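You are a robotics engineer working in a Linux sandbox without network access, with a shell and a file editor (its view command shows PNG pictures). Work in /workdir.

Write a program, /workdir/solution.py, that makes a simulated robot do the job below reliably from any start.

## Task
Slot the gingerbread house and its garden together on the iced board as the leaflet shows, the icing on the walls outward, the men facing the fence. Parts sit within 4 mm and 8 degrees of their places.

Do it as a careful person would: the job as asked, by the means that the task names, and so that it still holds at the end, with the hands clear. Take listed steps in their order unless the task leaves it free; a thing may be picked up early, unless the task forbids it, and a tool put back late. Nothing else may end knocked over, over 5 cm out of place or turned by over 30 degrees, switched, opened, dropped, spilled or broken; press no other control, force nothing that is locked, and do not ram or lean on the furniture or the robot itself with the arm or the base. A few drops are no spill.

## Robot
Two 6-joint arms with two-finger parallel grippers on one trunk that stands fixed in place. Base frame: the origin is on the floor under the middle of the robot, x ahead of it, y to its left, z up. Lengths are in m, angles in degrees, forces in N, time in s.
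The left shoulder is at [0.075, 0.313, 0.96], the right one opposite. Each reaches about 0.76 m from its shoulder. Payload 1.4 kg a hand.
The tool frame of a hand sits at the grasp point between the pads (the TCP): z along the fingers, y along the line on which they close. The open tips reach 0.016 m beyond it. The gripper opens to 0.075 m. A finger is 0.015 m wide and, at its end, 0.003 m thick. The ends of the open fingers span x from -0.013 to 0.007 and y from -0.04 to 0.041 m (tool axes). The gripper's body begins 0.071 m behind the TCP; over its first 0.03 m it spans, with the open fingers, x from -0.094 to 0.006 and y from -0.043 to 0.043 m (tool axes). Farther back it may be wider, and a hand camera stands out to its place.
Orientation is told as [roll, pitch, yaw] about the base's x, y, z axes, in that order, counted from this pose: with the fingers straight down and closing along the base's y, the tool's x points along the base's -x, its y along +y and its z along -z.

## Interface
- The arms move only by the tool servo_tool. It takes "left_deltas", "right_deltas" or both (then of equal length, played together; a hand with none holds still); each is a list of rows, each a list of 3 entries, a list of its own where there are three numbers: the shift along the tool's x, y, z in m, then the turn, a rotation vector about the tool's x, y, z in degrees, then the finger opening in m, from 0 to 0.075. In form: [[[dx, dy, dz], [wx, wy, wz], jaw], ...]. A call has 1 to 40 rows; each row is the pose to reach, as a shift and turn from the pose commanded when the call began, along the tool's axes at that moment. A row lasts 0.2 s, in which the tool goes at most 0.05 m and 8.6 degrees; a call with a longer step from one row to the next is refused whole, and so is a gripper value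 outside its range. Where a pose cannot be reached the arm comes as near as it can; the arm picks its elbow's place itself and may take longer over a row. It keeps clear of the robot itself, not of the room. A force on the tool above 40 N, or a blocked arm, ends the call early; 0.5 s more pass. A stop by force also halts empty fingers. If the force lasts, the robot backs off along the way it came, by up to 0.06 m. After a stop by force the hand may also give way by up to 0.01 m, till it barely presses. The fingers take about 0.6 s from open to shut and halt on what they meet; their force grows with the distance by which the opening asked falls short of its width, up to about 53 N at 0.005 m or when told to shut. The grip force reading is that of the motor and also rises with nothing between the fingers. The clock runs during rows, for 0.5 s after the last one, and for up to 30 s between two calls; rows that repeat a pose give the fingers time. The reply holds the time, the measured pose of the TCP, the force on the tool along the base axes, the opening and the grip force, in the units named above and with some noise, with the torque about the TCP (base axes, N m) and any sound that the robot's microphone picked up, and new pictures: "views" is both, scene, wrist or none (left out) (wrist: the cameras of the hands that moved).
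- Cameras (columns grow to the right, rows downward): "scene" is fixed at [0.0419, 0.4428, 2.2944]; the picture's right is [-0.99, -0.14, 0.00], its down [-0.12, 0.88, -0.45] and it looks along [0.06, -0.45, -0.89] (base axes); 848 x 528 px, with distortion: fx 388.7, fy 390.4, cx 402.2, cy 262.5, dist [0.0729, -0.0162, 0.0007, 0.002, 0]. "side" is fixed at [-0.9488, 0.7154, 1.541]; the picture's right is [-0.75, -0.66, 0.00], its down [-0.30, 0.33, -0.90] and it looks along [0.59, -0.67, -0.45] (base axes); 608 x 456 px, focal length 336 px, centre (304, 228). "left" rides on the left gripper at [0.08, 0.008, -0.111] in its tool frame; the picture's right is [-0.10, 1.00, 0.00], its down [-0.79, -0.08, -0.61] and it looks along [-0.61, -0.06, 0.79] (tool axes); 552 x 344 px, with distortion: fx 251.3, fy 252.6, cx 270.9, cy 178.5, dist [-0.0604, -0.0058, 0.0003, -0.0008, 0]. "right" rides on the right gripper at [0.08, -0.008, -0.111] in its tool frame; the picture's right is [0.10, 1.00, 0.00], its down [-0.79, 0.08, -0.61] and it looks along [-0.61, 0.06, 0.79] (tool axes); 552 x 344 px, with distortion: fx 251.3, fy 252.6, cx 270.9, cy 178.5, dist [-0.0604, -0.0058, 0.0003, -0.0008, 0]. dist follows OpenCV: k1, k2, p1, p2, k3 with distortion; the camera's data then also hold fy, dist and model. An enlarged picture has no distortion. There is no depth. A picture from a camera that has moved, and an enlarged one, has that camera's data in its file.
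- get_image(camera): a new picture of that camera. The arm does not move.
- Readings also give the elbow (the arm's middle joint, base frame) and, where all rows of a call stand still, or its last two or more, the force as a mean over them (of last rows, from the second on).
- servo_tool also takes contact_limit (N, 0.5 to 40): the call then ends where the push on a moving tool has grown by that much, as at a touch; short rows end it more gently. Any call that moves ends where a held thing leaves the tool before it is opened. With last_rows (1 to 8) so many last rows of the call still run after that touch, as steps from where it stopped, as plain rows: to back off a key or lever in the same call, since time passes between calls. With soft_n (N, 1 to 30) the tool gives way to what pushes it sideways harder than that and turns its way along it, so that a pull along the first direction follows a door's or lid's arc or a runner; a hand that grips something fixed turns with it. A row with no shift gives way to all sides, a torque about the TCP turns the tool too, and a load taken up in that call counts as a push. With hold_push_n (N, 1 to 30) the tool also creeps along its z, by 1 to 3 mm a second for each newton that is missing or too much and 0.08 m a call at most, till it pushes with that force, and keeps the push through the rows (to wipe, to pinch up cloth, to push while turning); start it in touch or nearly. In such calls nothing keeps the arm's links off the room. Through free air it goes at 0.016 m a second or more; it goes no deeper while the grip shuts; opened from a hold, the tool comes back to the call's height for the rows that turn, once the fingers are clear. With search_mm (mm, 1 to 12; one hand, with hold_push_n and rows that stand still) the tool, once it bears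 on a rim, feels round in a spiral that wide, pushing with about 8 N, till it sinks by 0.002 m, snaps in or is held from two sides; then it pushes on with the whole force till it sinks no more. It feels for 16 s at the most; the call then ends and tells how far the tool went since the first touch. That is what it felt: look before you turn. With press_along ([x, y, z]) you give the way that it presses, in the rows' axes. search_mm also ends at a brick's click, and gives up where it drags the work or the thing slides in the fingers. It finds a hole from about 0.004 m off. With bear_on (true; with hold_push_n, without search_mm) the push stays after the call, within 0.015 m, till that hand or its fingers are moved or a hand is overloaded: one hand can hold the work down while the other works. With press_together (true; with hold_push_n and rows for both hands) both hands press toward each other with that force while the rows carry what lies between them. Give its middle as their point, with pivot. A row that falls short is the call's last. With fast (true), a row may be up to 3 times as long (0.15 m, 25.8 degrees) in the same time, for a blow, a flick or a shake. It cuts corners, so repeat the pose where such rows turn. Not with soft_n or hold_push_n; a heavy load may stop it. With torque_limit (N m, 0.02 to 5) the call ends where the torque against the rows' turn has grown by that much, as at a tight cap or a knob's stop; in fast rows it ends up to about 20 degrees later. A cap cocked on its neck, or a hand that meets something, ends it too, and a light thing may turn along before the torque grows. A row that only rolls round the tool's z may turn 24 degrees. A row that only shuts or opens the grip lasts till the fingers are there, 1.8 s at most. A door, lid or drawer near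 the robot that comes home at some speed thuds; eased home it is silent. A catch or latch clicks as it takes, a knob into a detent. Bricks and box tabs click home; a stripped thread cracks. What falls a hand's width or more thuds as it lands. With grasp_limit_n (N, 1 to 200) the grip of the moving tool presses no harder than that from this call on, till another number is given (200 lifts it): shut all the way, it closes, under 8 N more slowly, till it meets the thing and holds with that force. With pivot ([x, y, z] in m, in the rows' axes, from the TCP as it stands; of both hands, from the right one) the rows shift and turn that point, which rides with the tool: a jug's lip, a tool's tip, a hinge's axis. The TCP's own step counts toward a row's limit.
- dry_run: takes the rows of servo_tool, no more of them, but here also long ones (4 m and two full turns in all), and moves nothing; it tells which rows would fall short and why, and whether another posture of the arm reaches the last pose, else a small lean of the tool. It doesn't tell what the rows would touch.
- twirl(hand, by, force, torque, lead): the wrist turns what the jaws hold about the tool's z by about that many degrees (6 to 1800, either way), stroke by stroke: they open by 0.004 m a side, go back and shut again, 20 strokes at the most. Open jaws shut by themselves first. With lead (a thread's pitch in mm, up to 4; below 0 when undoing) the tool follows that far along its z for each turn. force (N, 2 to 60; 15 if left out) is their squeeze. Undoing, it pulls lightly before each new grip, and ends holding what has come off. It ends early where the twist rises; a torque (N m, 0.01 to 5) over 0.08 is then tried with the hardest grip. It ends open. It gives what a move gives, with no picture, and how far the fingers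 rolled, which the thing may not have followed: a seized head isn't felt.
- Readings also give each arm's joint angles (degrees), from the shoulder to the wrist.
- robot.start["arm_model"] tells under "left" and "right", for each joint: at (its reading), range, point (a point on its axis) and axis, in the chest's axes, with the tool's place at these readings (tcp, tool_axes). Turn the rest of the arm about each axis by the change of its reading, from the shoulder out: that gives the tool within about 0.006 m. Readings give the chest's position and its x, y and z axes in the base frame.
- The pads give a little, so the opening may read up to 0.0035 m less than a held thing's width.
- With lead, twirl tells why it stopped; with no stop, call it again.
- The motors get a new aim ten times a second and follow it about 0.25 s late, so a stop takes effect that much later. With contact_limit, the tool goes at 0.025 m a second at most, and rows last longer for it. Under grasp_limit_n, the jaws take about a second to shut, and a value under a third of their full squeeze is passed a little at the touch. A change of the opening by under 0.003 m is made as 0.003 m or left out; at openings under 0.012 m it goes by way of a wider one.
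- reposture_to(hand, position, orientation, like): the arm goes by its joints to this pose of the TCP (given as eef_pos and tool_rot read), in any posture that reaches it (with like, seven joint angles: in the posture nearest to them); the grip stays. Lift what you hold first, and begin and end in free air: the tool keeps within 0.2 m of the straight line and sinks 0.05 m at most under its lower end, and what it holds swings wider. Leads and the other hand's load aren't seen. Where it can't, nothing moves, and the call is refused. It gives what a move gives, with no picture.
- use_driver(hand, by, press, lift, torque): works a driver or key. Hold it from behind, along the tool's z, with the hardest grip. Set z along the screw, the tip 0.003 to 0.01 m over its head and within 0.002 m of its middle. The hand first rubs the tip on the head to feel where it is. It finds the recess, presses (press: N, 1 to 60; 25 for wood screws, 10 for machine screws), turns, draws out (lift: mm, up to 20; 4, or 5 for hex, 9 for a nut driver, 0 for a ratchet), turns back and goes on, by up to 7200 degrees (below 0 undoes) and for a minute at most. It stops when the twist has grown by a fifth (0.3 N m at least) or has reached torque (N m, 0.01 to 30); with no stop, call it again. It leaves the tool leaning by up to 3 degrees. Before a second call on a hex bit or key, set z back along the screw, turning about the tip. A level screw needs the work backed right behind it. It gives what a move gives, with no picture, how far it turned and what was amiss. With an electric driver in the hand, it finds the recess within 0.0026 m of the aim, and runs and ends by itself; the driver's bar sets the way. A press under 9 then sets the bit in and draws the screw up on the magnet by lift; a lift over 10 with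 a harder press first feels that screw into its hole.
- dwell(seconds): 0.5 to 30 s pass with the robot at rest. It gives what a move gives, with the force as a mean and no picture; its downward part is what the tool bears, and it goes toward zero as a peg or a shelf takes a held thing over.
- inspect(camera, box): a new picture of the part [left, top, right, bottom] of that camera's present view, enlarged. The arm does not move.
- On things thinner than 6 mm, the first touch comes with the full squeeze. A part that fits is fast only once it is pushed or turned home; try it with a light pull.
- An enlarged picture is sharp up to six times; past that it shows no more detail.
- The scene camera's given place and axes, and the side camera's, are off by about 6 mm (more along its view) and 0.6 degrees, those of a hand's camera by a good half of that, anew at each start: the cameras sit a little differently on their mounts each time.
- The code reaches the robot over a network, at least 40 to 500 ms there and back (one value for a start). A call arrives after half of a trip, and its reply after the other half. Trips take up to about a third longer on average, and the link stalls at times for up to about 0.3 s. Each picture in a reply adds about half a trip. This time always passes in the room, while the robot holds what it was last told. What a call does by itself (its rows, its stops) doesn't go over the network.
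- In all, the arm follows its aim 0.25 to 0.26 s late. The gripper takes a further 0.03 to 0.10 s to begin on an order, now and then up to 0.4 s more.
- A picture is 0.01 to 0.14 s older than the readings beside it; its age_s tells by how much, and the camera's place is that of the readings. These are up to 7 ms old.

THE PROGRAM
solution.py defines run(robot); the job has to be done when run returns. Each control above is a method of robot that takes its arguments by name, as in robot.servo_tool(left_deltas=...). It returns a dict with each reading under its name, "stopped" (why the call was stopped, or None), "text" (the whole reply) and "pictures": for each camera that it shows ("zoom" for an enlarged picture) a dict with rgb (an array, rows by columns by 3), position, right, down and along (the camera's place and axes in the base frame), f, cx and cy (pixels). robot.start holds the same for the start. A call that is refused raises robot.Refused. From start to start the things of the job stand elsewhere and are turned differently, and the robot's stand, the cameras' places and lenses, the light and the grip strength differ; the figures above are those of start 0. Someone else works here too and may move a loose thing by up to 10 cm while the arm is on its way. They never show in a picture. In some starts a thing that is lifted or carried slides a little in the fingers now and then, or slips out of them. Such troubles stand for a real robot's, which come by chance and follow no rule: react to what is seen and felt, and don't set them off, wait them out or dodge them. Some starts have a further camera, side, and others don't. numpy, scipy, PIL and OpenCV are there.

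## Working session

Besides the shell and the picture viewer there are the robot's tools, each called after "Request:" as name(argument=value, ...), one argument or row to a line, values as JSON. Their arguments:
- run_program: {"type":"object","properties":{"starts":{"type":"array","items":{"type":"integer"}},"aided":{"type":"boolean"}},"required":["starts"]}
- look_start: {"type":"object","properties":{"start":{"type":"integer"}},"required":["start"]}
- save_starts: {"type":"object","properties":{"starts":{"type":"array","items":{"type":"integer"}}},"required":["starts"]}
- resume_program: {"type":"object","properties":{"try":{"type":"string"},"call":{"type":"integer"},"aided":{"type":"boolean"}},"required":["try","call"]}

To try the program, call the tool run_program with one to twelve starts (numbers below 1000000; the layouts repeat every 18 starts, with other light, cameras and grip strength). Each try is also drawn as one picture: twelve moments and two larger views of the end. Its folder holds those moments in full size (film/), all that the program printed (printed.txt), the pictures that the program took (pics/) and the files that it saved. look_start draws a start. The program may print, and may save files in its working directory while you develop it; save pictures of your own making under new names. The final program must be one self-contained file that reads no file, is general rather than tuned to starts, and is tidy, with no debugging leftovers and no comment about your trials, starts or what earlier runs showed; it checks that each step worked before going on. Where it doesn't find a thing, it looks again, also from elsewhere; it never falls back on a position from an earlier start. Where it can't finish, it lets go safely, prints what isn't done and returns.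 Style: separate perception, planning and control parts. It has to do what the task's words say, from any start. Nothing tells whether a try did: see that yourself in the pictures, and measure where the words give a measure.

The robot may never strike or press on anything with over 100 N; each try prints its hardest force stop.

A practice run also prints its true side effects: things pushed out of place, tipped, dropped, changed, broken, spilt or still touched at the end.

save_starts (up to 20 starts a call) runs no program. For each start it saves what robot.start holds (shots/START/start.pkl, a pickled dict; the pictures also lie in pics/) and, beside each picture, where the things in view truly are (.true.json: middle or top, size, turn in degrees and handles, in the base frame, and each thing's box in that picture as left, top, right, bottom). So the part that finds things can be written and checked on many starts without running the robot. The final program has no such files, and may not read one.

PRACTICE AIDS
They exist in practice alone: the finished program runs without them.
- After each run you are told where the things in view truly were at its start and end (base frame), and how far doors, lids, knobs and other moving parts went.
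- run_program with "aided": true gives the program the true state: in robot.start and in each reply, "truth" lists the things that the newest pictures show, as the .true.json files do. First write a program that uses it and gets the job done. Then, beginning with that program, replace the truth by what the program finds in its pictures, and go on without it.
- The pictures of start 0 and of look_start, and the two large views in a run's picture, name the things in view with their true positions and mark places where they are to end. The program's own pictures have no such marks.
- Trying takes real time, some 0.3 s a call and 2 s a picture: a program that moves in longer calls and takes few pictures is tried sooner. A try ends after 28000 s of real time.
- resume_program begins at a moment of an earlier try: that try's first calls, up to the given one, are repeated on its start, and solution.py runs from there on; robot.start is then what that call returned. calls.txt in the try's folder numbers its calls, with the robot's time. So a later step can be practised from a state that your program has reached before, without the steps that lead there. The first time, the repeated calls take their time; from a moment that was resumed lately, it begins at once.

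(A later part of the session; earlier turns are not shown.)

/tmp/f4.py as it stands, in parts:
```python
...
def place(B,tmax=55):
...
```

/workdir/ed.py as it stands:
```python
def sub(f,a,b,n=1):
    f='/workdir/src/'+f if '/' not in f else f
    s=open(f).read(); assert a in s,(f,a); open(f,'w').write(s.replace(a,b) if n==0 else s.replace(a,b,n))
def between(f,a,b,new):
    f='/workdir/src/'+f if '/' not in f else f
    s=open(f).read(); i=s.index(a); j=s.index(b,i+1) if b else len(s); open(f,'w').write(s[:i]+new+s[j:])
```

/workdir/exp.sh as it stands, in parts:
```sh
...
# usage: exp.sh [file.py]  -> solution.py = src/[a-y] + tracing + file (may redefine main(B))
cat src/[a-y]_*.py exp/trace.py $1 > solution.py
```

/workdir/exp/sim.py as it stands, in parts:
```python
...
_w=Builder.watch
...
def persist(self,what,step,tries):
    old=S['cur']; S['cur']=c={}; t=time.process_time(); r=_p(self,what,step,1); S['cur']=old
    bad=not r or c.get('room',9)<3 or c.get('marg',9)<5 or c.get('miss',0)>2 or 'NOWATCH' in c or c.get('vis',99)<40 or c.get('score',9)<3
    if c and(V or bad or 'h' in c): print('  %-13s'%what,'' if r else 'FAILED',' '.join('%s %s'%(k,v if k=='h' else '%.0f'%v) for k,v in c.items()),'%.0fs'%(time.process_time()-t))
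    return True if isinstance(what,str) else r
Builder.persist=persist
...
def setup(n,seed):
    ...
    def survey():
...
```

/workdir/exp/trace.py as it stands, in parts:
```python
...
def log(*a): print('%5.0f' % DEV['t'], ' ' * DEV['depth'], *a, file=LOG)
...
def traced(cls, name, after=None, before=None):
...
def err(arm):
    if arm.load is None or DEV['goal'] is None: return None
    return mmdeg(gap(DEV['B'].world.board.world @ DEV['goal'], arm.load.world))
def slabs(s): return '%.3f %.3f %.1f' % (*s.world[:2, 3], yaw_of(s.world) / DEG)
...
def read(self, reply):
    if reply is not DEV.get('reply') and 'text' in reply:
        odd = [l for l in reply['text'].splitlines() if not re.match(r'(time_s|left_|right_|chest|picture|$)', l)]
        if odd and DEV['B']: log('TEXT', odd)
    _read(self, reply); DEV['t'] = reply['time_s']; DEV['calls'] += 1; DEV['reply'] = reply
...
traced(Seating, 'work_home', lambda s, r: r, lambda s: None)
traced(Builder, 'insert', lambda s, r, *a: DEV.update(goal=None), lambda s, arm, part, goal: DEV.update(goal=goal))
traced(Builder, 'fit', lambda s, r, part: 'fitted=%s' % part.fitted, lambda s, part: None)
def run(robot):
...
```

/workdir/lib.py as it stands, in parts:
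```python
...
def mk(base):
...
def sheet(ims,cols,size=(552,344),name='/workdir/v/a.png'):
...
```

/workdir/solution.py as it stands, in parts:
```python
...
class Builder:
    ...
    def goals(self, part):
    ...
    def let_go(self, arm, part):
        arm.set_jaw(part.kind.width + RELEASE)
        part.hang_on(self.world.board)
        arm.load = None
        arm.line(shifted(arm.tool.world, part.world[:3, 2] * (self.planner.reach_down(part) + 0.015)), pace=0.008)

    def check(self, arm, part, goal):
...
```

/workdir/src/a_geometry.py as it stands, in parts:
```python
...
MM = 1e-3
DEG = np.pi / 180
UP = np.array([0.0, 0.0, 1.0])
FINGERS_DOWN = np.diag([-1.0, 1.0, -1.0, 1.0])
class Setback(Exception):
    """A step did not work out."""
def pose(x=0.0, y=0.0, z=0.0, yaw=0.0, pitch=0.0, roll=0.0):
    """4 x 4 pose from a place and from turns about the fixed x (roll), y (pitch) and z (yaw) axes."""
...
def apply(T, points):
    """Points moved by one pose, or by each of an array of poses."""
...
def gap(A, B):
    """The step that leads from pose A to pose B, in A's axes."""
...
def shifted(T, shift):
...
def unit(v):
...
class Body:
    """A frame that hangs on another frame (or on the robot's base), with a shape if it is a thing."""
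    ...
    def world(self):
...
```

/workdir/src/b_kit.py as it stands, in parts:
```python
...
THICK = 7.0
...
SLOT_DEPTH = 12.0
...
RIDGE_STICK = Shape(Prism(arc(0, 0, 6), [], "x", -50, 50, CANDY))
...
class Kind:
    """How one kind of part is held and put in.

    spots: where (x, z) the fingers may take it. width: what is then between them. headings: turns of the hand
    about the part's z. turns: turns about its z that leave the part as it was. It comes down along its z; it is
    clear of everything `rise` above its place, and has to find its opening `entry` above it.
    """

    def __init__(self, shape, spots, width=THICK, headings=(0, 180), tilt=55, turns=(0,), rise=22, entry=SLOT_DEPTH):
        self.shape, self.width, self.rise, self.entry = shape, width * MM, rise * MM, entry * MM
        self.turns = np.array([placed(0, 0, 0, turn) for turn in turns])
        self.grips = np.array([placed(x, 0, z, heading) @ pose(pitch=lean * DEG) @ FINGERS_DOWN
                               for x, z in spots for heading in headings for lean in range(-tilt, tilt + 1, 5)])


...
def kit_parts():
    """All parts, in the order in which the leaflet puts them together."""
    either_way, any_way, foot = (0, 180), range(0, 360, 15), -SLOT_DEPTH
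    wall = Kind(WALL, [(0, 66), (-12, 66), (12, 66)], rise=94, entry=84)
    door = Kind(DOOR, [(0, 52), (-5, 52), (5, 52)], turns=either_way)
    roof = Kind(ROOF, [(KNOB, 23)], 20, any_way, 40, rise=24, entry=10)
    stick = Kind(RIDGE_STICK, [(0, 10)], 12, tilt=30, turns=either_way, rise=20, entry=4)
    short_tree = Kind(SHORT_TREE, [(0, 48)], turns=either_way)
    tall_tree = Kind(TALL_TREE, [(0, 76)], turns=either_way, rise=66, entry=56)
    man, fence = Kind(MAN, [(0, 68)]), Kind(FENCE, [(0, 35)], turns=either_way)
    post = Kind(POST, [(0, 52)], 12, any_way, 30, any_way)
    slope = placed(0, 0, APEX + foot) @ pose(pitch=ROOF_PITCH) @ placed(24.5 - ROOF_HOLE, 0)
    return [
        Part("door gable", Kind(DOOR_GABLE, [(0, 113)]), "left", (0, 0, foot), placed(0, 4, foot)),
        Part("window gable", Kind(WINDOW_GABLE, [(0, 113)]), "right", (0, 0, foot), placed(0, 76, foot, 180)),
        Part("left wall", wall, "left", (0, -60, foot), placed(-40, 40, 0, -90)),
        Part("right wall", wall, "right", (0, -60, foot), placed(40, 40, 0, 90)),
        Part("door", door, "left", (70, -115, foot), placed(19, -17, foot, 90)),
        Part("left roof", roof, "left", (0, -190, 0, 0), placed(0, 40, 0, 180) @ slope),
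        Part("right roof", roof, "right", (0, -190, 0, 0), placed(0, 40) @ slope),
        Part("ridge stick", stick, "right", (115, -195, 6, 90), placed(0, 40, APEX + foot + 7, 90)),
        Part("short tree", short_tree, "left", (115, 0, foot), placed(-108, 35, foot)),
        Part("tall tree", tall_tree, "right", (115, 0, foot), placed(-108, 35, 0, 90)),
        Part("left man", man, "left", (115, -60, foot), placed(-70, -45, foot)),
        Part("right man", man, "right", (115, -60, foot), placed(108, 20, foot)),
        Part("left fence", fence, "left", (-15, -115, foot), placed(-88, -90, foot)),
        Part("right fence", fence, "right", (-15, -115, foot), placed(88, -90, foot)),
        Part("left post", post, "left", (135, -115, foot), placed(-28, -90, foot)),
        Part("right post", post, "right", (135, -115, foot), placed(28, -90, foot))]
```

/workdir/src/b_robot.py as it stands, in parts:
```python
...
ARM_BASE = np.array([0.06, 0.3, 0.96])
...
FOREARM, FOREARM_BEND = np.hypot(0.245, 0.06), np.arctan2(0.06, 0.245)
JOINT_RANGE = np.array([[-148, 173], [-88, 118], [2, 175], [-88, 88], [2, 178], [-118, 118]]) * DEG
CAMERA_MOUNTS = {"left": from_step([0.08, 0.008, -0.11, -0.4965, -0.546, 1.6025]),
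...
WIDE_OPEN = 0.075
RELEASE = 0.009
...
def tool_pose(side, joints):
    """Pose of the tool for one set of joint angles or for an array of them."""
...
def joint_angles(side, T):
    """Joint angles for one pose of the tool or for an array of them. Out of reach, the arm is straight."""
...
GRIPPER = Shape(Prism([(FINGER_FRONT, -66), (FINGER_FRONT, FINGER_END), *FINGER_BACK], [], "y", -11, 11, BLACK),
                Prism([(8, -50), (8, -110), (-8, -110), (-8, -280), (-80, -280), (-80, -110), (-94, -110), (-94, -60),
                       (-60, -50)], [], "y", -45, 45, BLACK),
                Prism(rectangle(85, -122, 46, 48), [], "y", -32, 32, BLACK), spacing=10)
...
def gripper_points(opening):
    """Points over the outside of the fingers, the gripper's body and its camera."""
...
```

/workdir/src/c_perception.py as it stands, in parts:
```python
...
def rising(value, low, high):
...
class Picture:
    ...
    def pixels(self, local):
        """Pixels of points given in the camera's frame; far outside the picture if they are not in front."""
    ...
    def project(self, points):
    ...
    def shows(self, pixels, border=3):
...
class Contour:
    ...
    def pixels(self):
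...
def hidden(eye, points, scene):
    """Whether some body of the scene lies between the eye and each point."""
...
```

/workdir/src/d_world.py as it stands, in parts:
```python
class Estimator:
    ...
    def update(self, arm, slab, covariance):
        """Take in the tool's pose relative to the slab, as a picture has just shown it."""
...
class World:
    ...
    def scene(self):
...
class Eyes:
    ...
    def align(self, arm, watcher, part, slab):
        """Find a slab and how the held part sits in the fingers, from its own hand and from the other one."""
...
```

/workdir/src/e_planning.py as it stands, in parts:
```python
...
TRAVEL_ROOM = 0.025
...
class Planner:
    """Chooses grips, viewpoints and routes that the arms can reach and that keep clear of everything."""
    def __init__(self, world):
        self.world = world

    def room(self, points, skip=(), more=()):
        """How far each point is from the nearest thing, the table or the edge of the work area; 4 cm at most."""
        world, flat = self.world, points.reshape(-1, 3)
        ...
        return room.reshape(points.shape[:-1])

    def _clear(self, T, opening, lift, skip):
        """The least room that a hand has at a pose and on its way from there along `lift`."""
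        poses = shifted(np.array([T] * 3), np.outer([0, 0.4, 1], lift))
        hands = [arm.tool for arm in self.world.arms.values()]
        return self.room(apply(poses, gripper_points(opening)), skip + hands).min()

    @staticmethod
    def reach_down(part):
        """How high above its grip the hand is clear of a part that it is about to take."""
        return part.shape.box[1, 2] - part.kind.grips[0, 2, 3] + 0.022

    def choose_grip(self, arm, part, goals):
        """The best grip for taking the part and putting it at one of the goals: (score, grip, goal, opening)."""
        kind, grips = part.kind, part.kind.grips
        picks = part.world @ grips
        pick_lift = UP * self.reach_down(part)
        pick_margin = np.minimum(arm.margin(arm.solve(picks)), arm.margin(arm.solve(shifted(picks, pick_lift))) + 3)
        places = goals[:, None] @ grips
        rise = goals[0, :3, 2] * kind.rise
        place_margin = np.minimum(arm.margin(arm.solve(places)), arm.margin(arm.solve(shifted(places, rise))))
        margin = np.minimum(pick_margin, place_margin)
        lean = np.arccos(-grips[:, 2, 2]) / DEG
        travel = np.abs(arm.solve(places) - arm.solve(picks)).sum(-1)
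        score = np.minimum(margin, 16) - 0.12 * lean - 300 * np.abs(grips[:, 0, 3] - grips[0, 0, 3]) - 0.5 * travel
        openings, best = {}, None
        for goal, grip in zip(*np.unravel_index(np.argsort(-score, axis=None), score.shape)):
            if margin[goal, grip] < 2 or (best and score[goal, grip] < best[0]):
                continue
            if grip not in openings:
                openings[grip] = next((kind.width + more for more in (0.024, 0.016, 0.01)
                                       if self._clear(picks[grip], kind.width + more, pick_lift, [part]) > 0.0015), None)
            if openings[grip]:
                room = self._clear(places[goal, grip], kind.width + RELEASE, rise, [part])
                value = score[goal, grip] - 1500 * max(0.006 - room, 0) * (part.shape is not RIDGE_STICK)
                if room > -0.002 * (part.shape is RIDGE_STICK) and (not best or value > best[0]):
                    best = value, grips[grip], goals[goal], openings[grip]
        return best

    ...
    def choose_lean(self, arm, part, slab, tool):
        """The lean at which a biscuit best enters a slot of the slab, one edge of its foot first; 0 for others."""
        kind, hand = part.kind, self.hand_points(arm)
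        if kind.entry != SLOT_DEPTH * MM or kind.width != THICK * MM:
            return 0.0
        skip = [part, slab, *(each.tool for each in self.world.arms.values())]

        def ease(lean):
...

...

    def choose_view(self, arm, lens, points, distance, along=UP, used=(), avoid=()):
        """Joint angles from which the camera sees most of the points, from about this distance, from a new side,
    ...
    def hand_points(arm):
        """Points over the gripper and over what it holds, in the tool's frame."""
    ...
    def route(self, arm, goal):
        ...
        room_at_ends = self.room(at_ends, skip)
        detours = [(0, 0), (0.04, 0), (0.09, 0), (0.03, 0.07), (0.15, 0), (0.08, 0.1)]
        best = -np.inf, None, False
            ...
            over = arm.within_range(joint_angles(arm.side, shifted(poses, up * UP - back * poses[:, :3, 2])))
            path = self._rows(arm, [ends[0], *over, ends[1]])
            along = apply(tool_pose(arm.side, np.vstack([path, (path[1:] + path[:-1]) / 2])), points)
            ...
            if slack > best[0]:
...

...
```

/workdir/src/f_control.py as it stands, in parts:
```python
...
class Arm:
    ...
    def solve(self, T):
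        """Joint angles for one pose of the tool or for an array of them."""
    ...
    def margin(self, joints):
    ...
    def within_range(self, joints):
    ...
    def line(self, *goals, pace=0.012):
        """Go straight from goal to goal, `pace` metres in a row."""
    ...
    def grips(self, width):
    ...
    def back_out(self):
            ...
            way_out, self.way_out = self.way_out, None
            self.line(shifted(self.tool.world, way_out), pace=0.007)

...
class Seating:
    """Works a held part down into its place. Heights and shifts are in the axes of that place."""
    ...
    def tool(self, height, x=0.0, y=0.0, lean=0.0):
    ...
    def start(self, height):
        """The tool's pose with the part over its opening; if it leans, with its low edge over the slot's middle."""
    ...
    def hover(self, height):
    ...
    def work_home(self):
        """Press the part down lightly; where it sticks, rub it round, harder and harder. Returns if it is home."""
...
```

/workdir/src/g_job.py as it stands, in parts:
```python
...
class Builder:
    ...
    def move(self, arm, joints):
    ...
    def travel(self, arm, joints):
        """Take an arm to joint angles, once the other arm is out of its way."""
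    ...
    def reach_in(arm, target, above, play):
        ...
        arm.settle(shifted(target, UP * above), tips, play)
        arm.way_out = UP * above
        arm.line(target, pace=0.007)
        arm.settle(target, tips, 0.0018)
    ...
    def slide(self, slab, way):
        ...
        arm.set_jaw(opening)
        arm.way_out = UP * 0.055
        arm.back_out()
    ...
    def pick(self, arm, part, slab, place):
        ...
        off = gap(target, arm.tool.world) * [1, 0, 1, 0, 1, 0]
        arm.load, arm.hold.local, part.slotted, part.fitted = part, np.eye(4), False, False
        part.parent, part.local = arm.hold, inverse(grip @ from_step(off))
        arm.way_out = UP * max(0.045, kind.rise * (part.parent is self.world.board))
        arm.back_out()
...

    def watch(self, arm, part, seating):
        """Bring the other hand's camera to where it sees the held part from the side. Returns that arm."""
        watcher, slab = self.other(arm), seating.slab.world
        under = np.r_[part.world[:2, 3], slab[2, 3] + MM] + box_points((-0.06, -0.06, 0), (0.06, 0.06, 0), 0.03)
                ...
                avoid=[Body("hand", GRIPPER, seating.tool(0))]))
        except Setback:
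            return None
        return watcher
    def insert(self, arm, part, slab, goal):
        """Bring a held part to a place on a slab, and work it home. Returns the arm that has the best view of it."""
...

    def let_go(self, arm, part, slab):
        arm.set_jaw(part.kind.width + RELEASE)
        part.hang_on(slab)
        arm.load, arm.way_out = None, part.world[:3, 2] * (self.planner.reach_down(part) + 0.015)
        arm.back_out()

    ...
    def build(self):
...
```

```bash
cd /workdir; python - <<'E'
from ed import *
sub('e_planning.py','lean = np.arccos(-grips[:, 2, 2]) / DEG','lean = np.arccos(np.minimum(-grips[:, 2, 2], 1)) / DEG')
sub('exp/sim.py',"    return True if isinstance(what,str) else r","""    if not r:
        for p in self.world.parts:
            if p.name==what: p.parent,p.local,p.slotted=self.world.board,p.goal,True; self.arms[p.hand].load=None
    return True""")
E
cat > /tmp/g.py <<'E'
import sys; sys.path.insert(0,'/workdir/exp')
from sim import *
n=int(sys.argv[1]); name=sys.argv[2]
B=setup(n,0); B.survey(); W=B.world; P=B.planner
if len(sys.argv)>3: W.board.local=pose(*map(float,sys.argv[3:5]),0.764,float(sys.argv[5])*DEG)
for p in W.parts:
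    if p.name==name: break
    p.parent,p.local,p.slotted=W.board,p.goal,True
arm=B.arms[p.hand]; k=p.kind; goals=W.board.world@p.goal@k.turns
for gi,goal in enumerate(goals):
  for g in k.grips:
    pick=p.world@g; place=goal@g; lift=UP*P.reach_down(p); rise=goal[:3,2]*k.rise
    m=[arm.margin(arm.solve(T)) for T in (pick,shifted(pick,lift),place,shifted(place,rise))]
    if min(m[2:])>-5 and min(m[:2])>-15:
        print(gi,'spot',g[:3,3]*1e3,'hd %2.0f lean %3.0f'%(g[1,1],np.arcsin(g[2,0])/DEG),'marg',np.array(m),'room %.1f %.1f'%(1e3*P._clear(pick,k.width+.01,lift,[p]),1e3*P._clear(place,k.width+RELEASE,rise,[p])), arm.solve(place)/DEG)
E
python /tmp/g.py 14 door | head -30; echo; python /tmp/g.py 14 "ridge stick" | head; echo;  python /tmp/g.py 14 "tall tree" | head -14
```

```text
0 spot [ 0.  0. 52.] hd  1 lean -55 marg [ 6.3  6.3 37.8 37.8] room 6.6 0.6 [ 61.8  38.1 106.7   8.9 140.2  57.3]
0 spot [ 0.  0. 52.] hd  1 lean -50 marg [11.8 11.8 39.2 38.6] room 14.4 1.0 [ 60.2  37.9 104.1  14.2 135.3  58.1]
0 spot [ 0.  0. 52.] hd  1 lean -45 marg [16.5 16.5 37.8 37.1] room 22.0 1.0 [ 58.6  38.  101.3  19.  130.5  58.5]
0 spot [ 0.  0. 52.] hd  1 lean -40 marg [20.7 20.7 36.3 35.5] room 23.6 1.0 [ 56.9  38.4  98.3  23.7 125.6  58.6]
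0 spot [ 0.  0. 52.] hd  1 lean -35 marg [24.5 24.5 34.7 33.8] room 23.2 -0.9 [ 55.3  39.3  95.1  28.2 120.8  58.4]
0 spot [ 0.  0. 52.] hd  1 lean -30 marg [28.  28.  32.9 32. ] room 22.9 -1.9 [ 53.6  40.5  91.6  32.6 116.1  58. ]
0 spot [ 0.  0. 52.] hd  1 lean -25 marg [31.2 31.2 31.  30. ] room 22.8 -3.4 [ 51.9  42.   87.8  37.  111.4  57.4]
0 spot [ 0.  0. 52.] hd  1 lean -20 marg [34.2 34.2 28.9 27.9] room 22.8 -3.2 [ 50.2  44.   83.6  41.5 106.9  56.6]
0 spot [ 0.  0. 52.] hd  1 lean -15 marg [37.  37.  26.7 25.7] room 22.9 -3.3 [ 48.6  46.3  79.2  46.2 102.5  55.7]
0 spot [ 0.  0. 52.] hd  1 lean -10 marg [39.8 39.8 24.3 23.2] room 23.1 -2.9 [47.1 49.  74.3 51.  98.2 54.7]
0 spot [ 0.  0. 52.] hd  1 lean  -5 marg [42.5 42.5 21.6 20.4] room 23.5 -3.3 [45.6 52.1 68.9 56.  94.  53.5]
0 spot [ 0.  0. 52.] hd  1 lean   0 marg [45.1 45.1 18.6 17.4] room 24.0 -3.2 [44.2 55.7 62.9 61.4 90.  52.2]
0 spot [ 0.  0. 52.] hd  1 lean   5 marg [47.7 46.5 15.1 13.8] room 23.5 -2.8 [42.9 59.8 56.  67.3 86.1 50.8]
0 spot [ 0.  0. 52.] hd  1 lean  10 marg [47.9 45.1 11.   9.6] room 23.1 -3.4 [41.7 64.8 47.8 73.9 82.4 49.2]
0 spot [ 0.  0. 52.] hd  1 lean  15 marg [47.  43.4  5.6  1.5] room 19.6 -3.1 [40.5 71.1 37.  81.9 78.8 47.5]
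0 spot [ 0.  0. 52.] hd -1 lean -10 marg [21.9 21.9 -4.3 -4.3] room 23.1 -2.5 [  50.1   48.6   75.    61.7   81.5 -122.3]
0 spot [ 0.  0. 52.] hd -1 lean  -5 marg [24.9 24.9 -2.3 -2.3] room 23.5 -2.5 [  51.8   46.2   79.8   56.6   85.7 -120.3]
0 spot [ 0.  0. 52.] hd -1 lean   0 marg [27.8 27.8 -0.6 -0.6] room 24.0 -1.4 [  53.4   44.2   84.1   51.7   90.  -118.6]
0 spot [ 0.  0. 52.] hd -1 lean   5 marg [30.7 30.7  1.   1. ] room 23.5 0.5 [  55.1   42.7   88.    47.1   94.5 -117. ]
0 spot [ 0.  0. 52.] hd -1 lean  10 marg [33.5 33.5  2.5  2.5] room 23.1 1.8 [  56.8   41.6   91.4   42.6   99.  -115.5]
0 spot [ 0.  0. 52.] hd -1 lean  15 marg [36.3 36.3  3.8  3.8] room 22.8 3.0 [  58.5   40.9   94.6   38.4  103.7 -114.2]
0 spot [ 0.  0. 52.] hd -1 lean  20 marg [39.1 39.1  4.8  4.8] room 22.7 3.6 [  60.1   40.6   97.3   34.3  108.5 -113.2]
0 spot [ 0.  0. 52.] hd -1 lean  25 marg [42.  42.   5.8  5.8] room 20.6 3.8 [  61.7   40.7   99.8   30.3  113.3 -112.2]
0 spot [ 0.  0. 52.] hd -1 lean  30 marg [44.9 44.9  6.5  6.5] room 17.0 4.0 [  63.2   41.2  101.9   26.3  118.2 -111.5]
0 spot [ 0.  0. 52.] hd -1 lean  35 marg [48.1 47.6  7.   7. ] room 10.1 3.1 [  64.5   42.   103.8   22.4  123.2 -111. ]
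0 spot [ 0.  0. 52.] hd -1 lean  40 marg [48.  46.   7.2  7.2] room 2.0 2.3 [  65.8   43.1  105.3   18.3  128.1 -110.8]
0 spot [ 0.  0. 52.] hd -1 lean  45 marg [46.3 44.   7.2  7.2] room -3.5 1.7 [  66.9   44.6  106.7   14.2  133.1 -110.8]
0 spot [ 0.  0. 52.] hd -1 lean  50 marg [42.3 41.3  6.7  6.7] room -3.5 1.1 [  67.9   46.3  107.7    9.8  138.  -111.3]
0 spot [ 0.  0. 52.] hd -1 lean  55 marg [38.6 38.   5.7  5.7] room -3.5 -1.2 [  68.7   48.3  108.6    4.9  142.9 -112.3]
0 spot [-5.  0. 52.] hd  1 lean -55 marg [ 4.8  4.8 37.5 37.5] room 7.7 4.0 [ 62.4  37.9 107.    9.5 140.5  58.2]

0 spot [ 0.  0. 10.] hd  1 lean -30 marg [ 8.8 10.6 32.9 31.4] room -47.5 -0.3 [ 41.8  27.6  91.6  35.2 106.2  30.1]
0 spot [ 0.  0. 10.] hd  1 lean -25 marg [13.5 15.2 29.7 28. ] room -40.6 -0.4 [ 40.7  31.   85.1  42.5 103.2  30.2]
0 spot [ 0.  0. 10.] hd  1 lean -20 marg [18.3 19.9 26.1 24.3] room -32.4 -0.4 [ 39.7  35.   78.   49.8 100.4  30.1]
0 spot [ 0.  0. 10.] hd  1 lean -15 marg [23.1 24.6 22.3 20.3] room -23.1 -0.3 [38.7 39.4 70.3 57.4 97.6 29.8]
0 spot [ 0.  0. 10.] hd  1 lean -10 marg [27.9 29.3 17.9 15.7] room -12.7 -0.1 [37.8 44.4 61.6 65.3 94.9 29.4]
0 spot [ 0.  0. 10.] hd  1 lean  -5 marg [32.7 34.  12.8  9.1] room -1.3 0.1 [36.9 50.3 51.5 73.8 92.4 28.8]
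0 spot [ 0.  0. 10.] hd  1 lean   0 marg [37.5 38.7  3.9 -3.1] room 0.0 0.5 [36.1 58.  37.9 84.1 90.  28.1]

0 spot [ 0.  0. 76.] hd  1 lean -55 marg [-6.8 -6.8 37.5 34.7] room -3.0 8.1 [ 59.   37.5 100.8  -0.2 129.5  35.3]
0 spot [ 0.  0. 76.] hd  1 lean -50 marg [-1.9 -1.9 35.2 31.9] room -3.1 6.7 [ 57.8  38.2  96.1   8.1 125.8  37.3]
0 spot [ 0.  0. 76.] hd  1 lean -45 marg [ 2.5  2.5 32.6 29. ] room 4.9 5.3 [ 56.6  39.4  91.   16.  122.   38.7]
0 spot [ 0.  0. 76.] hd  1 lean -40 marg [ 6.3  6.3 29.9 25.8] room 10.3 4.1 [ 55.3  41.2  85.5  23.6 118.2  39.7]
0 spot [ 0.  0. 76.] hd  1 lean -35 marg [ 9.7  9.7 26.9 22.3] room 19.7 3.3 [ 54.1  43.5  79.5  31.  114.4  40.4]
0 spot [ 0.  0. 76.] hd  1 lean -30 marg [12.8 12.8 23.6 18.4] room 31.2 2.9 [ 52.9  46.4  72.9  38.5 110.7  40.8]
0 spot [ 0.  0. 76.] hd  1 lean -25 marg [15.6 15.6 19.8 13.8] room 40.0 2.8 [ 51.7  49.9  65.4  46.  107.   40.9]
0 spot [ 0.  0. 76.] hd  1 lean -20 marg [18.2 18.2 15.5  7.8] room 40.0 2.8 [ 50.5  54.2  56.7  54.  103.4  40.7]
1 spot [ 0.  0. 76.] hd -1 lean -55 marg [13.3 13.3 37.5 34.7] room 31.7 8.1 [ 59.   37.5 100.8  -0.2 129.5  35.3]
1 spot [ 0.  0. 76.] hd -1 lean -50 marg [17.3 17.3 35.2 31.9] room 40.0 6.7 [ 57.8  38.2  96.1   8.1 125.8  37.3]
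1 spot [ 0.  0. 76.] hd -1 lean -45 marg [20.7 20.7 32.6 29. ] room 40.0 5.3 [ 56.6  39.4  91.   16.  122.   38.7]
1 spot [ 0.  0. 76.] hd -1 lean -40 marg [23.7 23.7 29.9 25.8] room 40.0 4.1 [ 55.3  41.2  85.5  23.6 118.2  39.7]
1 spot [ 0.  0. 76.] hd -1 lean -35 marg [26.4 26.4 26.9 22.3] room 40.0 3.3 [ 54.1  43.5  79.5  31.  114.4  40.4]
1 spot [ 0.  0. 76.] hd -1 lean -30 marg [28.8 28.8 23.6 18.4] room 40.0 2.9 [ 52.9  46.4  72.9  38.5 110.7  40.8]Traceback (most recent call last):
  File "/tmp/g.py", line 15, in <module>
    print(gi,'spot',g[:3,3]*1e3,'hd %2.0f lean %3.0f'%(g[1,1],np.arcsin(g[2,0])/DEG),'marg',np.array(m),'room %.1f %.1f'%(1e3*P._clear(pick,k.width+.01,lift,[p]),1e3*P._clear(place,k.width+RELEASE,rise,[p])), arm.solve(place)/DEG)
    ~~~~~^^^^^^^^^^^^^^^^^^^^^^^^^^^^^^^^^^^^^^^^^^^^^^^^^^^^^^^^^^^^^^^^^^^^^^^^^^^^^^^^^^^^^^^^^^^^^^^^^^^^^^^^^^^^^^^^^^^^^^^^^^^^^^^^^^^^^^^^^^^^^^^^^^^^^^^^^^^^^^^^^^^^^^^^^^^^^^^^^^^^^^^^^^^^^^^^^^^^^^^^^^^^^^^^^^^^^^^^^^^^^
BrokenPipeError: [Errno 32] Broken pipe
```

```bash
cd /workdir; python - <<'E'
from ed import *
sub('b_kit.py','[(0, 52), (-5, 52), (5, 52)]','[(0, 52), (-5, 52), (5, 52), (-9, 50), (9, 50)]')
sub('b_kit.py','Kind(RIDGE_STICK, [(0, 10)], 12, tilt=30, turns=either_way, rise=20, entry=4)','''Kind(RIDGE_STICK, [(x, 11) for x in (0, -16, 16, -32, 32)], 12, tilt=30, turns=either_way, rise=20,
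                 entry=4, room=-2.5)''')
between('b_kit.py','''    about the part's z. turns''','        self.turns','''    about the part's z. turns: turns about its z that leave the part as it was. It comes down along its z; it is
    clear of everything `rise` above its place, and has to find its opening `entry` above it. The fingers keep
    `room` from other things; below 0 their tips may graze what it lies on.
    """

    def __init__(self, shape, spots, width=THICK, headings=(0, 180), tilt=55, turns=(0,), rise=22, entry=SLOT_DEPTH,
                 room=1):
        self.shape, self.width, self.rise, self.entry, self.room = shape, width * MM, rise * MM, entry * MM, room * MM
''')
between('e_planning.py','        score = np.minimum(margin, 16)','    @staticmethod\n    def nearest_goal','''        off_centre = np.abs(grips[:, 0, 3] - grips[0, 0, 3])
        score = np.minimum(margin, 16) - 0.12 * lean - 150 * off_centre - 0.5 * travel
        openings, best = {}, None
        for goal, grip in zip(*np.unravel_index(np.argsort(-score, axis=None), score.shape)):
            if margin[goal, grip] < 2 or (best and score[goal, grip] < best[0]):
                continue
            if grip not in openings:
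                openings[grip] = next((width for width in kind.width + np.array([0.024, 0.016, 0.01])
                                       if self._clear(picks[grip], width, pick_lift, [part]) > kind.room), None)
            if openings[grip]:
                room = self._clear(places[goal, grip], kind.width + RELEASE, rise, [part]) - kind.room
                value = score[goal, grip] - 1200 * max(0.005 - room, 0)
                if room > 0 and (not best or value > best[0]):
                    best = value, grips[grip], goals[goal], openings[grip]
        return best

''')
between('e_planning.py','    def choose_view(','    @staticmethod\n    def hand_points','''    def choose_view(self, arm, lens, points, distance, along=UP, used=(), avoid=(), backdrop=None):
        """Joint angles from which the camera sees most of the points, from about this distance, from a new side,
        as nearly as may be along a line, and with enough of a slab as a backdrop."""
        random, count, centre = np.random.default_rng(len(used)), 8000, points.mean(0)
        angles = random.uniform([-25, -60, -180], [25, 25, 180], (count, 3))
        poses = np.array([FINGERS_DOWN] * count)
        poses[:, :3, :3] = Rotation.from_euler("xyz", angles, degrees=True).as_matrix() @ FINGERS_DOWN[:3, :3]
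        rays = unit(random.uniform([-0.6, -0.5, 1], [0.6, 0, 1], (count, 3))) * distance
        aims = apply(arm.camera.local, rays * random.uniform(0.8, 1.2, (count, 1)))
        poses[:, :3, 3] = centre - (poses[:, :3, :3] @ aims[..., None])[..., 0]
        other = next(each for each in self.world.arms.values() if each is not arm)
        poses = poses[(arm.margin(arm.solve(poses)) > 7) & (arm.side * (poses[:, 1, 3] - other.tool.world[1, 3]) > 0.07)]
        hand, skip = self.hand_points(arm), [arm.tool, arm.load]
        poses = poses[self.room(apply(poses, hand[::12]), skip, avoid).min(1, initial=1) > TRAVEL_ROOM]
        joints, cameras = arm.solve(poses), poses @ arm.camera.local
        sight = unit(centre - cameras[:, :3, 3])

        def shown(targets):
            return lens.shows(lens.pixels(apply(np.linalg.inv(cameras), targets)), 15)
        seen = shown(points)
        score = 0.5 * np.abs(sight @ along) - 0.03 * np.abs(joints - arm.joints).sum(1) - (sight[:, 2] > -0.4)
        if backdrop is not None:
            score += 0.7 * rising(shown(apply(backdrop.world, backdrop.shape.sparse)).mean(1), 0.1, 0.6)
        for earlier in used:
            score -= 0.5 * rising(sight @ unit(centre - earlier), np.cos(25 * DEG), 1)
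        blockers = [body for body in self.world.scene()
                    if body not in (arm.tool, other.load) and not isinstance(body, Slab)]
        order = np.argsort(-score - seen.mean(1))[:300]
        score = [score[k] + (seen[k] & ~hidden(cameras[k, :3, 3], points, blockers)).mean() for k in order]
        for k in order[np.argsort(score)[::-1]]:
            if self.room(apply(poses[k], hand), skip, avoid).min() > TRAVEL_ROOM:
                return joints[k]
        raise Setback("there is no place to look from")

''')
between('g_job.py','        watcher, slab = self.other(arm)','        except Setback:\n            return None','''        watcher, points = self.other(arm), apply(part.world, part.shape.sparse[::3])
        try:
            watcher.jaw = WIDE_OPEN
            self.move(watcher, self.planner.choose_view(
                watcher, self.eyes.latest[watcher], points, 0.28, arm.tool.world[:3, 1],
                avoid=[Body("hand", GRIPPER, seating.tool(0))], backdrop=seating.slab))
''')
sub('exp/sim.py',"c.get('marg',9)<5","c.get('marg',9)<2.9")
E
V=1 python exp/sim.py 14;  V=1 python exp/sim.py 8 1
```

```text
layout 14
  door gable     score 14 lean -10 open 31 room 18 marg 3 miss 0 face 25 vis 86 1s
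  window gable   score 11 lean -20 open 31 room 18 marg 3 miss 0 face 40 vis 90 1s
  left wall      score 12 lean -20 open 31 room 9 marg 8 miss 0 face 90 vis 91 1s
  right wall     score 12 lean -20 open 31 room 9 marg 9 miss 0 face 87 vis 95 1s
door: there is no clear way
  door          FAILED score 3 lean -30 open 31 room 30 marg 17 miss 0 5s
  left roof      score 14 lean 0 open 44 room 20 marg 3 miss 0 face 85 vis 72 3s
  right roof     score 14 lean 0 open 44 room 16 marg 13 miss 0 face 68 vis 72 1s
  ridge stick    score 4 lean -5 open 36 room -1 marg 5 miss 0 face 87 vis 81 3s
  short tree     score 14 lean -15 open 31 room 14 marg 6 miss 0 face 15 vis 0 1s
  tall tree      score 7 lean -45 open 31 room 18 marg 7 miss 0 face 90 vis 89 2s
  left man       score 13 lean -15 open 31 room 18 marg 7 miss 0 face 25 vis 61 1s
  right man      score 15 lean 0 open 31 room 12 marg 16 miss 0 face 33 vis 0 1s
  left fence     score 15 lean 0 open 31 room 18 marg 17 miss 0 face 9 vis 31 1s
  right fence    score 15 lean 0 open 31 room 18 marg 17 miss 0 face 1 vis 53 1s
  left post      score 15 lean 0 open 36 room 16 marg 8 miss 0 face 88 vis 60 1s
  right post     score 16 lean 0 open 36 room 16 marg 12 miss 0 face 81 vis 58 1s
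layout 8
  right rack     h ['r(-5,-115)t0 7/7'] room 5 marg 9 miss 0 0s
  left rack      h ['l(5,-115)t0 9/9'] room 11 marg 15 miss 0 0s
  ridge stick    score 13 lean 0 open 36 room 25 marg 14 miss 0 face 91 vis 82 1s
  board          h ['l(-70,-68)t-7 14/14'] room 36 marg 20 miss 0 1s
  door gable     score 14 lean -5 open 31 room 18 marg 3 miss 0 face 59 vis 93 1s
  window gable   score 7 lean 30 open 31 room 18 marg -7 miss 0 face 40 vis 89 1s
  left wall      score 13 lean -20 open 31 room 9 marg 12 miss 0 face 84 vis 88 1s
  right wall     score 12 lean -20 open 31 room 9 marg 11 miss 0 face 83 vis 95 1s
  door           score 5 lean -30 open 31 room 5 marg 3 miss 0 face 88 vis 65 5s
  left roof      score 15 lean 0 open 44 room 15 marg 23 miss 0 face 100 vis 79 2s
  right roof     score 14 lean 0 open 44 room 22 marg 8 miss 0 face 62 vis 72 1s
  ridge stick    score 9 lean -25 open 36 room 2 marg -7 miss 0 face 88 vis 83 3s
  short tree     score 13 lean -15 open 31 room 14 marg 8 miss 0 face 7 vis 17 3s
  tall tree      score 7 lean -50 open 31 room 18 marg -3 miss 0 face 89 vis 88 2s
  left man       score 13 lean -15 open 31 room 18 marg 12 miss 0 face 34 vis 62 2s
  right man      score 16 lean 0 open 31 room 12 marg 14 miss 0 face 61 vis 0 1s
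  left fence     score 15 lean 0 open 31 room 18 marg 17 miss 0 face 15 vis 26 1s
  right fence    score 15 lean 0 open 31 room 18 marg 14 miss 0 face 8 vis 53 1s
  left post      score 16 lean 0 open 36 room 16 marg 19 miss 0 face 76 vis 60 2s
  right post     score 16 lean 0 open 36 room 16 marg 5 miss 0 face 84 vis 57 1s
  left rack      h ['l(5,-88)t0 9/9'] room 28 marg 19 miss 0 0s
  right rack     h ['r(-5,-88)t0 7/7'] room 40 marg 14 miss 0 0s
```

```bash
cd /workdir; python - <<'E'
from ed import *
sub('b_robot.py','[2, 175], [-88, 88]','[26, 175], [-88, 88]')
between('g_job.py','    def watch(self','    def let_go','''    def watch(self, arm, part, later):
        """Bring the other hand's camera to where it sees the held part from the side, clear of the holding hand
        now and at a later pose. Returns that arm, or None if there is no such place."""
        watcher, points = self.other(arm), apply(part.world, part.shape.sparse[::3])
        try:
            watcher.jaw = WIDE_OPEN
            self.move(watcher, self.planner.choose_view(
                watcher, self.eyes.latest[watcher], points, 0.28, arm.tool.world[:3, 1],
                avoid=[Body("hand", GRIPPER, later)], backdrop=self.world.board))
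        except Setback:
            return None
        return watcher

    def bring_over(self, arm, part, seating):
        """Bring a held part over its place, and see how it sits in the fingers. The other hand's camera sees that
        best: at the place itself if the part faces it there, or else on the way. Returns that arm if it stays."""
        board, height = self.world.board, part.kind.rise + 0.008
        faces = seating.slab is board and abs(seating.tool(0)[1, 1]) > 0.7
        if not faces:
            self.travel(arm, self.planner.choose_showing(arm))
            self.eyes.align(arm, self.watch(arm, part, arm.tool.world), part, board)
        seating.lean = self.planner.choose_lean(arm, part, seating.slab, seating.tool)
        self.travel(arm, arm.solve(seating.start(height)))
        watcher = self.watch(arm, part, seating.tool(0)) if faces else None
        if not self.eyes.align(arm, watcher, part, seating.slab):
            raise Setback(f"it is not to be seen over the {seating.slab.name}")
        if np.linalg.norm(gap(arm.tool.world, seating.start(height))[:3]) > 0.03:
            raise Setback(f"the {seating.slab.name} has been moved")
        return watcher

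    def insert(self, arm, part, slab, goal):
        """Work a held part into a place on a slab. Returns the arm that has the best view of it."""
        seating = Seating(arm, part, slab, goal)
        watcher = self.bring_over(arm, part, seating)
        arm.way_out = shifted(seating.start(part.kind.rise), UP * 0.005)
        seating.hover(part.kind.entry + 0.007)
        if not seating.work_home():
            raise Setback("it does not go in")
        return watcher or arm

''')
sub('f_control.py','self.line(shifted(self.tool.world, way_out), pace=0.007)','self.line(way_out, pace=0.007)')
sub('g_job.py','        arm.way_out = UP * above\n','        arm.way_out = shifted(target, UP * above)\n')
sub('g_job.py','arm.way_out = UP * 0.055','arm.way_out = shifted(arm.tool.world, UP * 0.055)')
sub('g_job.py','''        arm.load, arm.hold.local, part.slotted''','''        lift = part.world[:3, 2] * (kind.rise + 0.01) if part.parent is self.world.board else UP * 0.045
        arm.load, arm.hold.local, part.slotted''')
sub('g_job.py','arm.way_out = UP * max(0.045, kind.rise * (part.parent is self.world.board))','arm.way_out = shifted(arm.tool.world, lift)')
sub('g_job.py','''        arm.load, arm.way_out = None, part.world[:3, 2] * (self.planner.reach_down(part) + 0.015)
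''','''        arm.load = None
        arm.way_out = shifted(arm.tool.world, part.world[:3, 2] * (self.planner.reach_down(part) + 0.015))
''')
sub('e_planning.py','    def choose_view(','''    def choose_showing(self, arm):
        """Joint angles at which the held part hangs clear over the front of the board and faces the other hand."""
        x, y, z = self.world.board.world[:3, 3] + [-0.05, 0.07 * arm.side, 0]
        poses = np.array([pose(x, y, z + up, -arm.side * turn * DEG, -lean * DEG) @ FINGERS_DOWN
                          for up in (0.12, 0.15, 0.18, 0.21) for lean in (10, 25, 40) for turn in (0, 25)])
        room = self.room(apply(poses, self.hand_points(arm)), [arm.load, *self.hands]).min(1)
        return arm.solve(poses[np.argmax(np.minimum(arm.margin(arm.solve(poses)), 12) + 600 * room)])

    def choose_view(''')
sub('e_planning.py','''        self.world = world

''','''        self.world = world
        self.hands = [arm.tool for arm in world.arms.values()]

''')
sub('e_planning.py','''        hands = [arm.tool for arm in self.world.arms.values()]
        return self.room(apply(poses, gripper_points(opening)), skip + hands).min()''','''        return self.room(apply(poses, gripper_points(opening)), skip + self.hands).min()''')
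sub('e_planning.py','skip = [part, slab, *(each.tool for each in self.world.arms.values())]','skip = [part, slab, *self.hands]')
sub('exp/sim.py','seating):\n    w=_w(self,arm,part,seating)','later):\n    w=_w(self,arm,part,later)')
sub('exp/trace.py','lambda s, arm, part, goal: DEV.update(goal=goal))','lambda s, arm, part, slab, goal: DEV.update(goal=goal, slab=slab))')
sub('exp/trace.py',"DEV['B'].world.board.world @ DEV['goal']","DEV['slab'].world @ DEV['goal']")
sub('exp/trace.py',"traced(Builder, 'fit', lambda s, r, part: 'fitted=%s' % part.fitted, lambda s, part: None)","traced(Builder, 'carry', lambda s, r, *a: 'done', lambda s, *a: None)\ntraced(Builder, 'slide', lambda s, r, slab, way: slabs(slab), lambda s, slab, way: log('  from', slabs(slab), 'to', way[-1][:2, 3] * 1e3))\ntraced(Planner, 'choose_handle', lambda s, r, *a: '%s %s lean %.0f n %d' % (r[0].name, r[1][:3, 3] * 1e3, np.arcsin(r[1][2, 0]) / DEG, r[4]))\n_print = print\ndef print(*a): _print(*a); log('PRINT', *a)")
sub('exp/trace.py',"chest|picture|$)","chest|picture|(left|right) joints allow|$)")
E
cat > /tmp/g2.py <<'E'
import sys; sys.path.insert(0,'/workdir/exp')
from sim import *
_r=Planner.route
def route(self,arm,goal):
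    try: return _r(self,arm,goal)
    except Setback:
        pts=self.hand_points(arm); skip=[arm.load,arm.tool]
        for nm,j in (('start',arm.joints),('end',goal)):
            T=tool_pose(arm.side,j); r=self.room(apply(T,pts),skip); print(nm,j/DEG,T[:3,3]*1e3,r.min()*1e3,pts[r.argmin()]*1e3)
            for up,back in [(0.04,0),(0.03,.07),(.08,.1)]:
                o=arm.within_range(joint_angles(arm.side,shifted(T,up*UP-back*T[:3,2]))); path=np.linspace(j,o,9); r=self.room(apply(tool_pose(arm.side,path),pts),skip); print('   ',up,back,r.min(1)*1e3)
        raise
Planner.route=route
B=setup(int(sys.argv[1]),int(sys.argv[2])); B.build()
E
V=1 python /tmp/g2.py 14 0
```

```text
  door gable     score 14 lean -10 open 31 room 18 marg 4 miss 0 face 90 vis 95 1s
  window gable   score 11 lean -20 open 31 room 18 marg 3 miss 0 face 90 vis 94 1s
  left wall      score 12 lean -20 open 31 room 9 marg 8 miss 0 face 90 vis 91 1s
  right wall     score 12 lean -20 open 31 room 9 marg 9 miss 0 face 87 vis 95 1s
start [ -1.   12.5 123.8  44.3  60.  -91.2] [349. 260. 842.] 32.999999999999915 [11.7 -3.  53.3]
    0.04 0 [33.  37.8 40.  40.  40.  40.  40.  40.  40. ]
    0.03 0.07 [33.  36.7 40.  40.  40.  40.  40.  40.  40. ]
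    0.08 0.1 [33. 40. 40. 40. 40. 40. 40. 40. 40.]
end [ 52.3  31.1 101.   25.6 112.   58.1] [356.2 -38.2 833.5] 4.999999999999841 [-1.   3.5 33.2]
    0.04 0 [5.  4.9 4.8 4.7 4.7 4.7 4.8 4.9 5. ]
    0.03 0.07 [ 5.   8.9 11.5 13.  15.9 16.  11.2  6.2  1.1]
    0.08 0.1 [  5.    8.5   7.2  13.2  17.2  10.3   2.7  -5.5 -14.2]
door: there is no clear way
  door          FAILED score 3 lean -30 open 31 room 30 marg 17 miss 0 5s
  left roof      score 14 lean 0 open 44 room 20 marg 3 miss 0 face 86 vis 72 2s
  right roof     score 14 lean 0 open 44 room 16 marg 3 miss 0 face 90 vis 71 1s
  ridge stick    score 4 lean -5 open 36 room -1 marg 5 miss 0 face 87 vis 81 3s
  short tree     score 14 lean -15 open 31 room 11 marg 6 miss 0 face 89 vis 66 3s
  tall tree      score 7 lean -45 open 31 room 18 marg 7 miss 0 face 90 vis 89 2s
  left man       score 13 lean -15 open 31 room 18 marg 7 miss 0 face 90 vis 80 1s
  right man      score 15 lean 0 open 31 room 12 marg 4 miss 0 face 88 vis 82 2s
  left fence     score 15 lean 0 open 31 room 18 marg 9 miss 0 face 90 vis 84 1s
  right fence    score 15 lean 0 open 31 room 18 marg 15 miss 0 face 90 vis 85 1s
  left post      score 15 lean 0 open 36 room 16 marg 8 miss 0 face 88 vis 60 1s
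  right post     score 16 lean 0 open 36 room 16 marg 12 miss 0 face 81 vis 58 1s
```

```bash
cd /workdir; python - <<'E'
from ed import *
sub('e_planning.py','150 * off_centre','80 * off_centre')
between('e_planning.py','        detours = ','            path = self._rows','''        inward = unit((ARM_BASE * [1, arm.side, 1] - poses[:, :3, 3]) * [1, 1, 0])
        detours = [(0, 0, 0), (4, 0, 0), (3, 5, 0), (9, 0, 0), (6, 0, 5), (12, 0, 3), (10, 0, 9)]
        best = -np.inf, None, False
        for pair in sorted(((a, b) for a in detours for b in detours), key=np.sum):
            up, back, near = np.array(pair).T[..., None] / 100
            over = arm.within_range(joint_angles(arm.side, shifted(poses, up * UP - back * poses[:, :3, 2] + near * inward)))
''')
E
(python exp/sim.py 0,1,2,3,4,5,6,7,8 1 > /tmp/s1.txt 2>&1 &  python exp/sim.py 9,10,11,12,13,14,15,16,17 1 > /tmp/s2.txt 2>&1; wait); cat /tmp/s1.txt /tmp/s2.txt | grep -v "rack  .* h .*[0-9]s$" | cut -c1-130
```

```text
layout 0
  board          h ['l(-40,40)t-15 8/8'] room 25 marg 20 miss 0 0s
  ridge stick    score 9 lean -25 open 36 room 2 marg 18 miss 0 face 88 vis 83 3s
layout 1
  board          h ['r(40,40)t0 4/4'] room 40 marg 15 miss 0 0s
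  tall tree      score 8 lean -25 open 31 room 18 marg 2 miss 0 face 90 vis 89 3s
layout 2
  board          h ['l(-40,40)t0 5/5'] room 31 marg 10 miss 0 0s
ridge stick: no grip reaches it
layout 3
  board          h ['r(40,40)t-15 7/7'] room 26 marg 23 miss 0 1s
layout 4
  board          h ['r(40,40)t-15 18/18'] room -20 marg 3 miss 0 0s
layout 5
  board          h ['l(-40,40)t-30 7/7'] room 34 marg 18 miss 0 1s
layout 6
  board          h ['l(-40,40)t-30 20/20'] room 26 marg 20 miss 0 0s
layout 7
  board          h ['l(-40,40)t-30 8/8'] room 28 marg 15 miss 0 1s
  ridge stick    score 9 lean -10 open 36 room -1 marg 4 miss 0 face 88 vis 81 2s
layout 8
  board          h ['l(-70,-68)t-7 14/14'] room 36 marg 14 miss 0 1s
  ridge stick    score 9 lean -25 open 36 room 2 marg 14 miss 0 face 88 vis 83 2s
layout 9
  board          h ['r(40,40)t0 15/15'] room 40 marg 9 miss 0 0s
layout 10
  board          h ['r(40,40)t-7 17/17'] room 16 marg 16 miss 0 0s
door: there is no clear way
  door          FAILED score 8 lean 30 open 31 room 18 marg 13 miss 0 6s
  ridge stick    score -7 lean -15 open 36 room 5 marg 2 miss 30 face 89 vis 80 6s
layout 11
  board          h ['r(40,40)t0 20/20'] room 37 marg 15 miss 0 0s
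layout 12
  board          h ['r(0,40)t0 16/16'] room 8 marg 7 miss 0 0s
door: there is no clear way
  door          FAILED score 6 lean 25 open 31 room 20 marg 22 miss 0 3s
layout 13
  board          h ['l(0,40)t-45 17/17'] room 31 marg 19 miss 0 0s
  window gable   score 13 lean -5 open 31 room 18 marg 2 miss 0 face 84 vis 93 1s
  left wall      score 3 lean -35 open 31 room 9 marg 6 miss 0 face 84 vis 88 0s
layout 14
  ridge stick    score 7 lean -20 open 36 room -0 marg 14 miss 0 face 87 vis 84 2s
layout 15
  board          h ['l(0,40)t0 10/10'] room 27 marg 10 miss 0 0s
door: there is no clear way
  door          FAILED score 10 lean 25 open 31 room 20 marg 14 miss 0 3s
  ridge stick    score -1 lean -15 open 36 room 1 marg 4 miss 0 face 88 vis 82 3s
layout 16
  board          h ['l(-40,40)t-7 7/7'] room 36 marg 13 miss 0 1s
  window gable   score -2 lean 20 open 31 room 17 marg 2 miss 48 face 66 vis 90 1s
  ridge stick    score 8 lean -30 open 36 room -1 marg 8 miss 0 face 88 vis 84 2s
layout 17
  board          h ['l(-70,-68)t0 11/11'] room 36 marg 18 miss 0 1s
```

```bash
cd /workdir; cat > /tmp/b.py <<'E'
import sys; sys.path.insert(0,'/workdir')
from lib import *
ims=[]
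for nm,box in (('scene',(230,60,590,300)),('side',(130,60,490,300))):
    p=mk(f'shots/0/pics/000_{nm}'); k=2.2
    im=cv2.resize(np.clip(p.rgb*1.5,0,255).astype('u1'),None,fx=k,fy=k,interpolation=cv2.INTER_CUBIC)
    for z,col in ((0.90,(0,255,0)),(0.86,(255,0,0))):
        P=p.project(np.array([[.14,-.38,z],[.14,.38,z],[-.05,.38,z],[-.05,-.38,z]]))*k
        cv2.polylines(im,[P.astype(int)],True,col,1)
    c=(P.mean(0)).astype(int); ims.append(im[max(c[1]-260,0):c[1]+260,max(c[0]-380,0):c[0]+380])
sheet(ims,2,(760,520))
E
python /tmp/b.py
```

```text
(no output)
```

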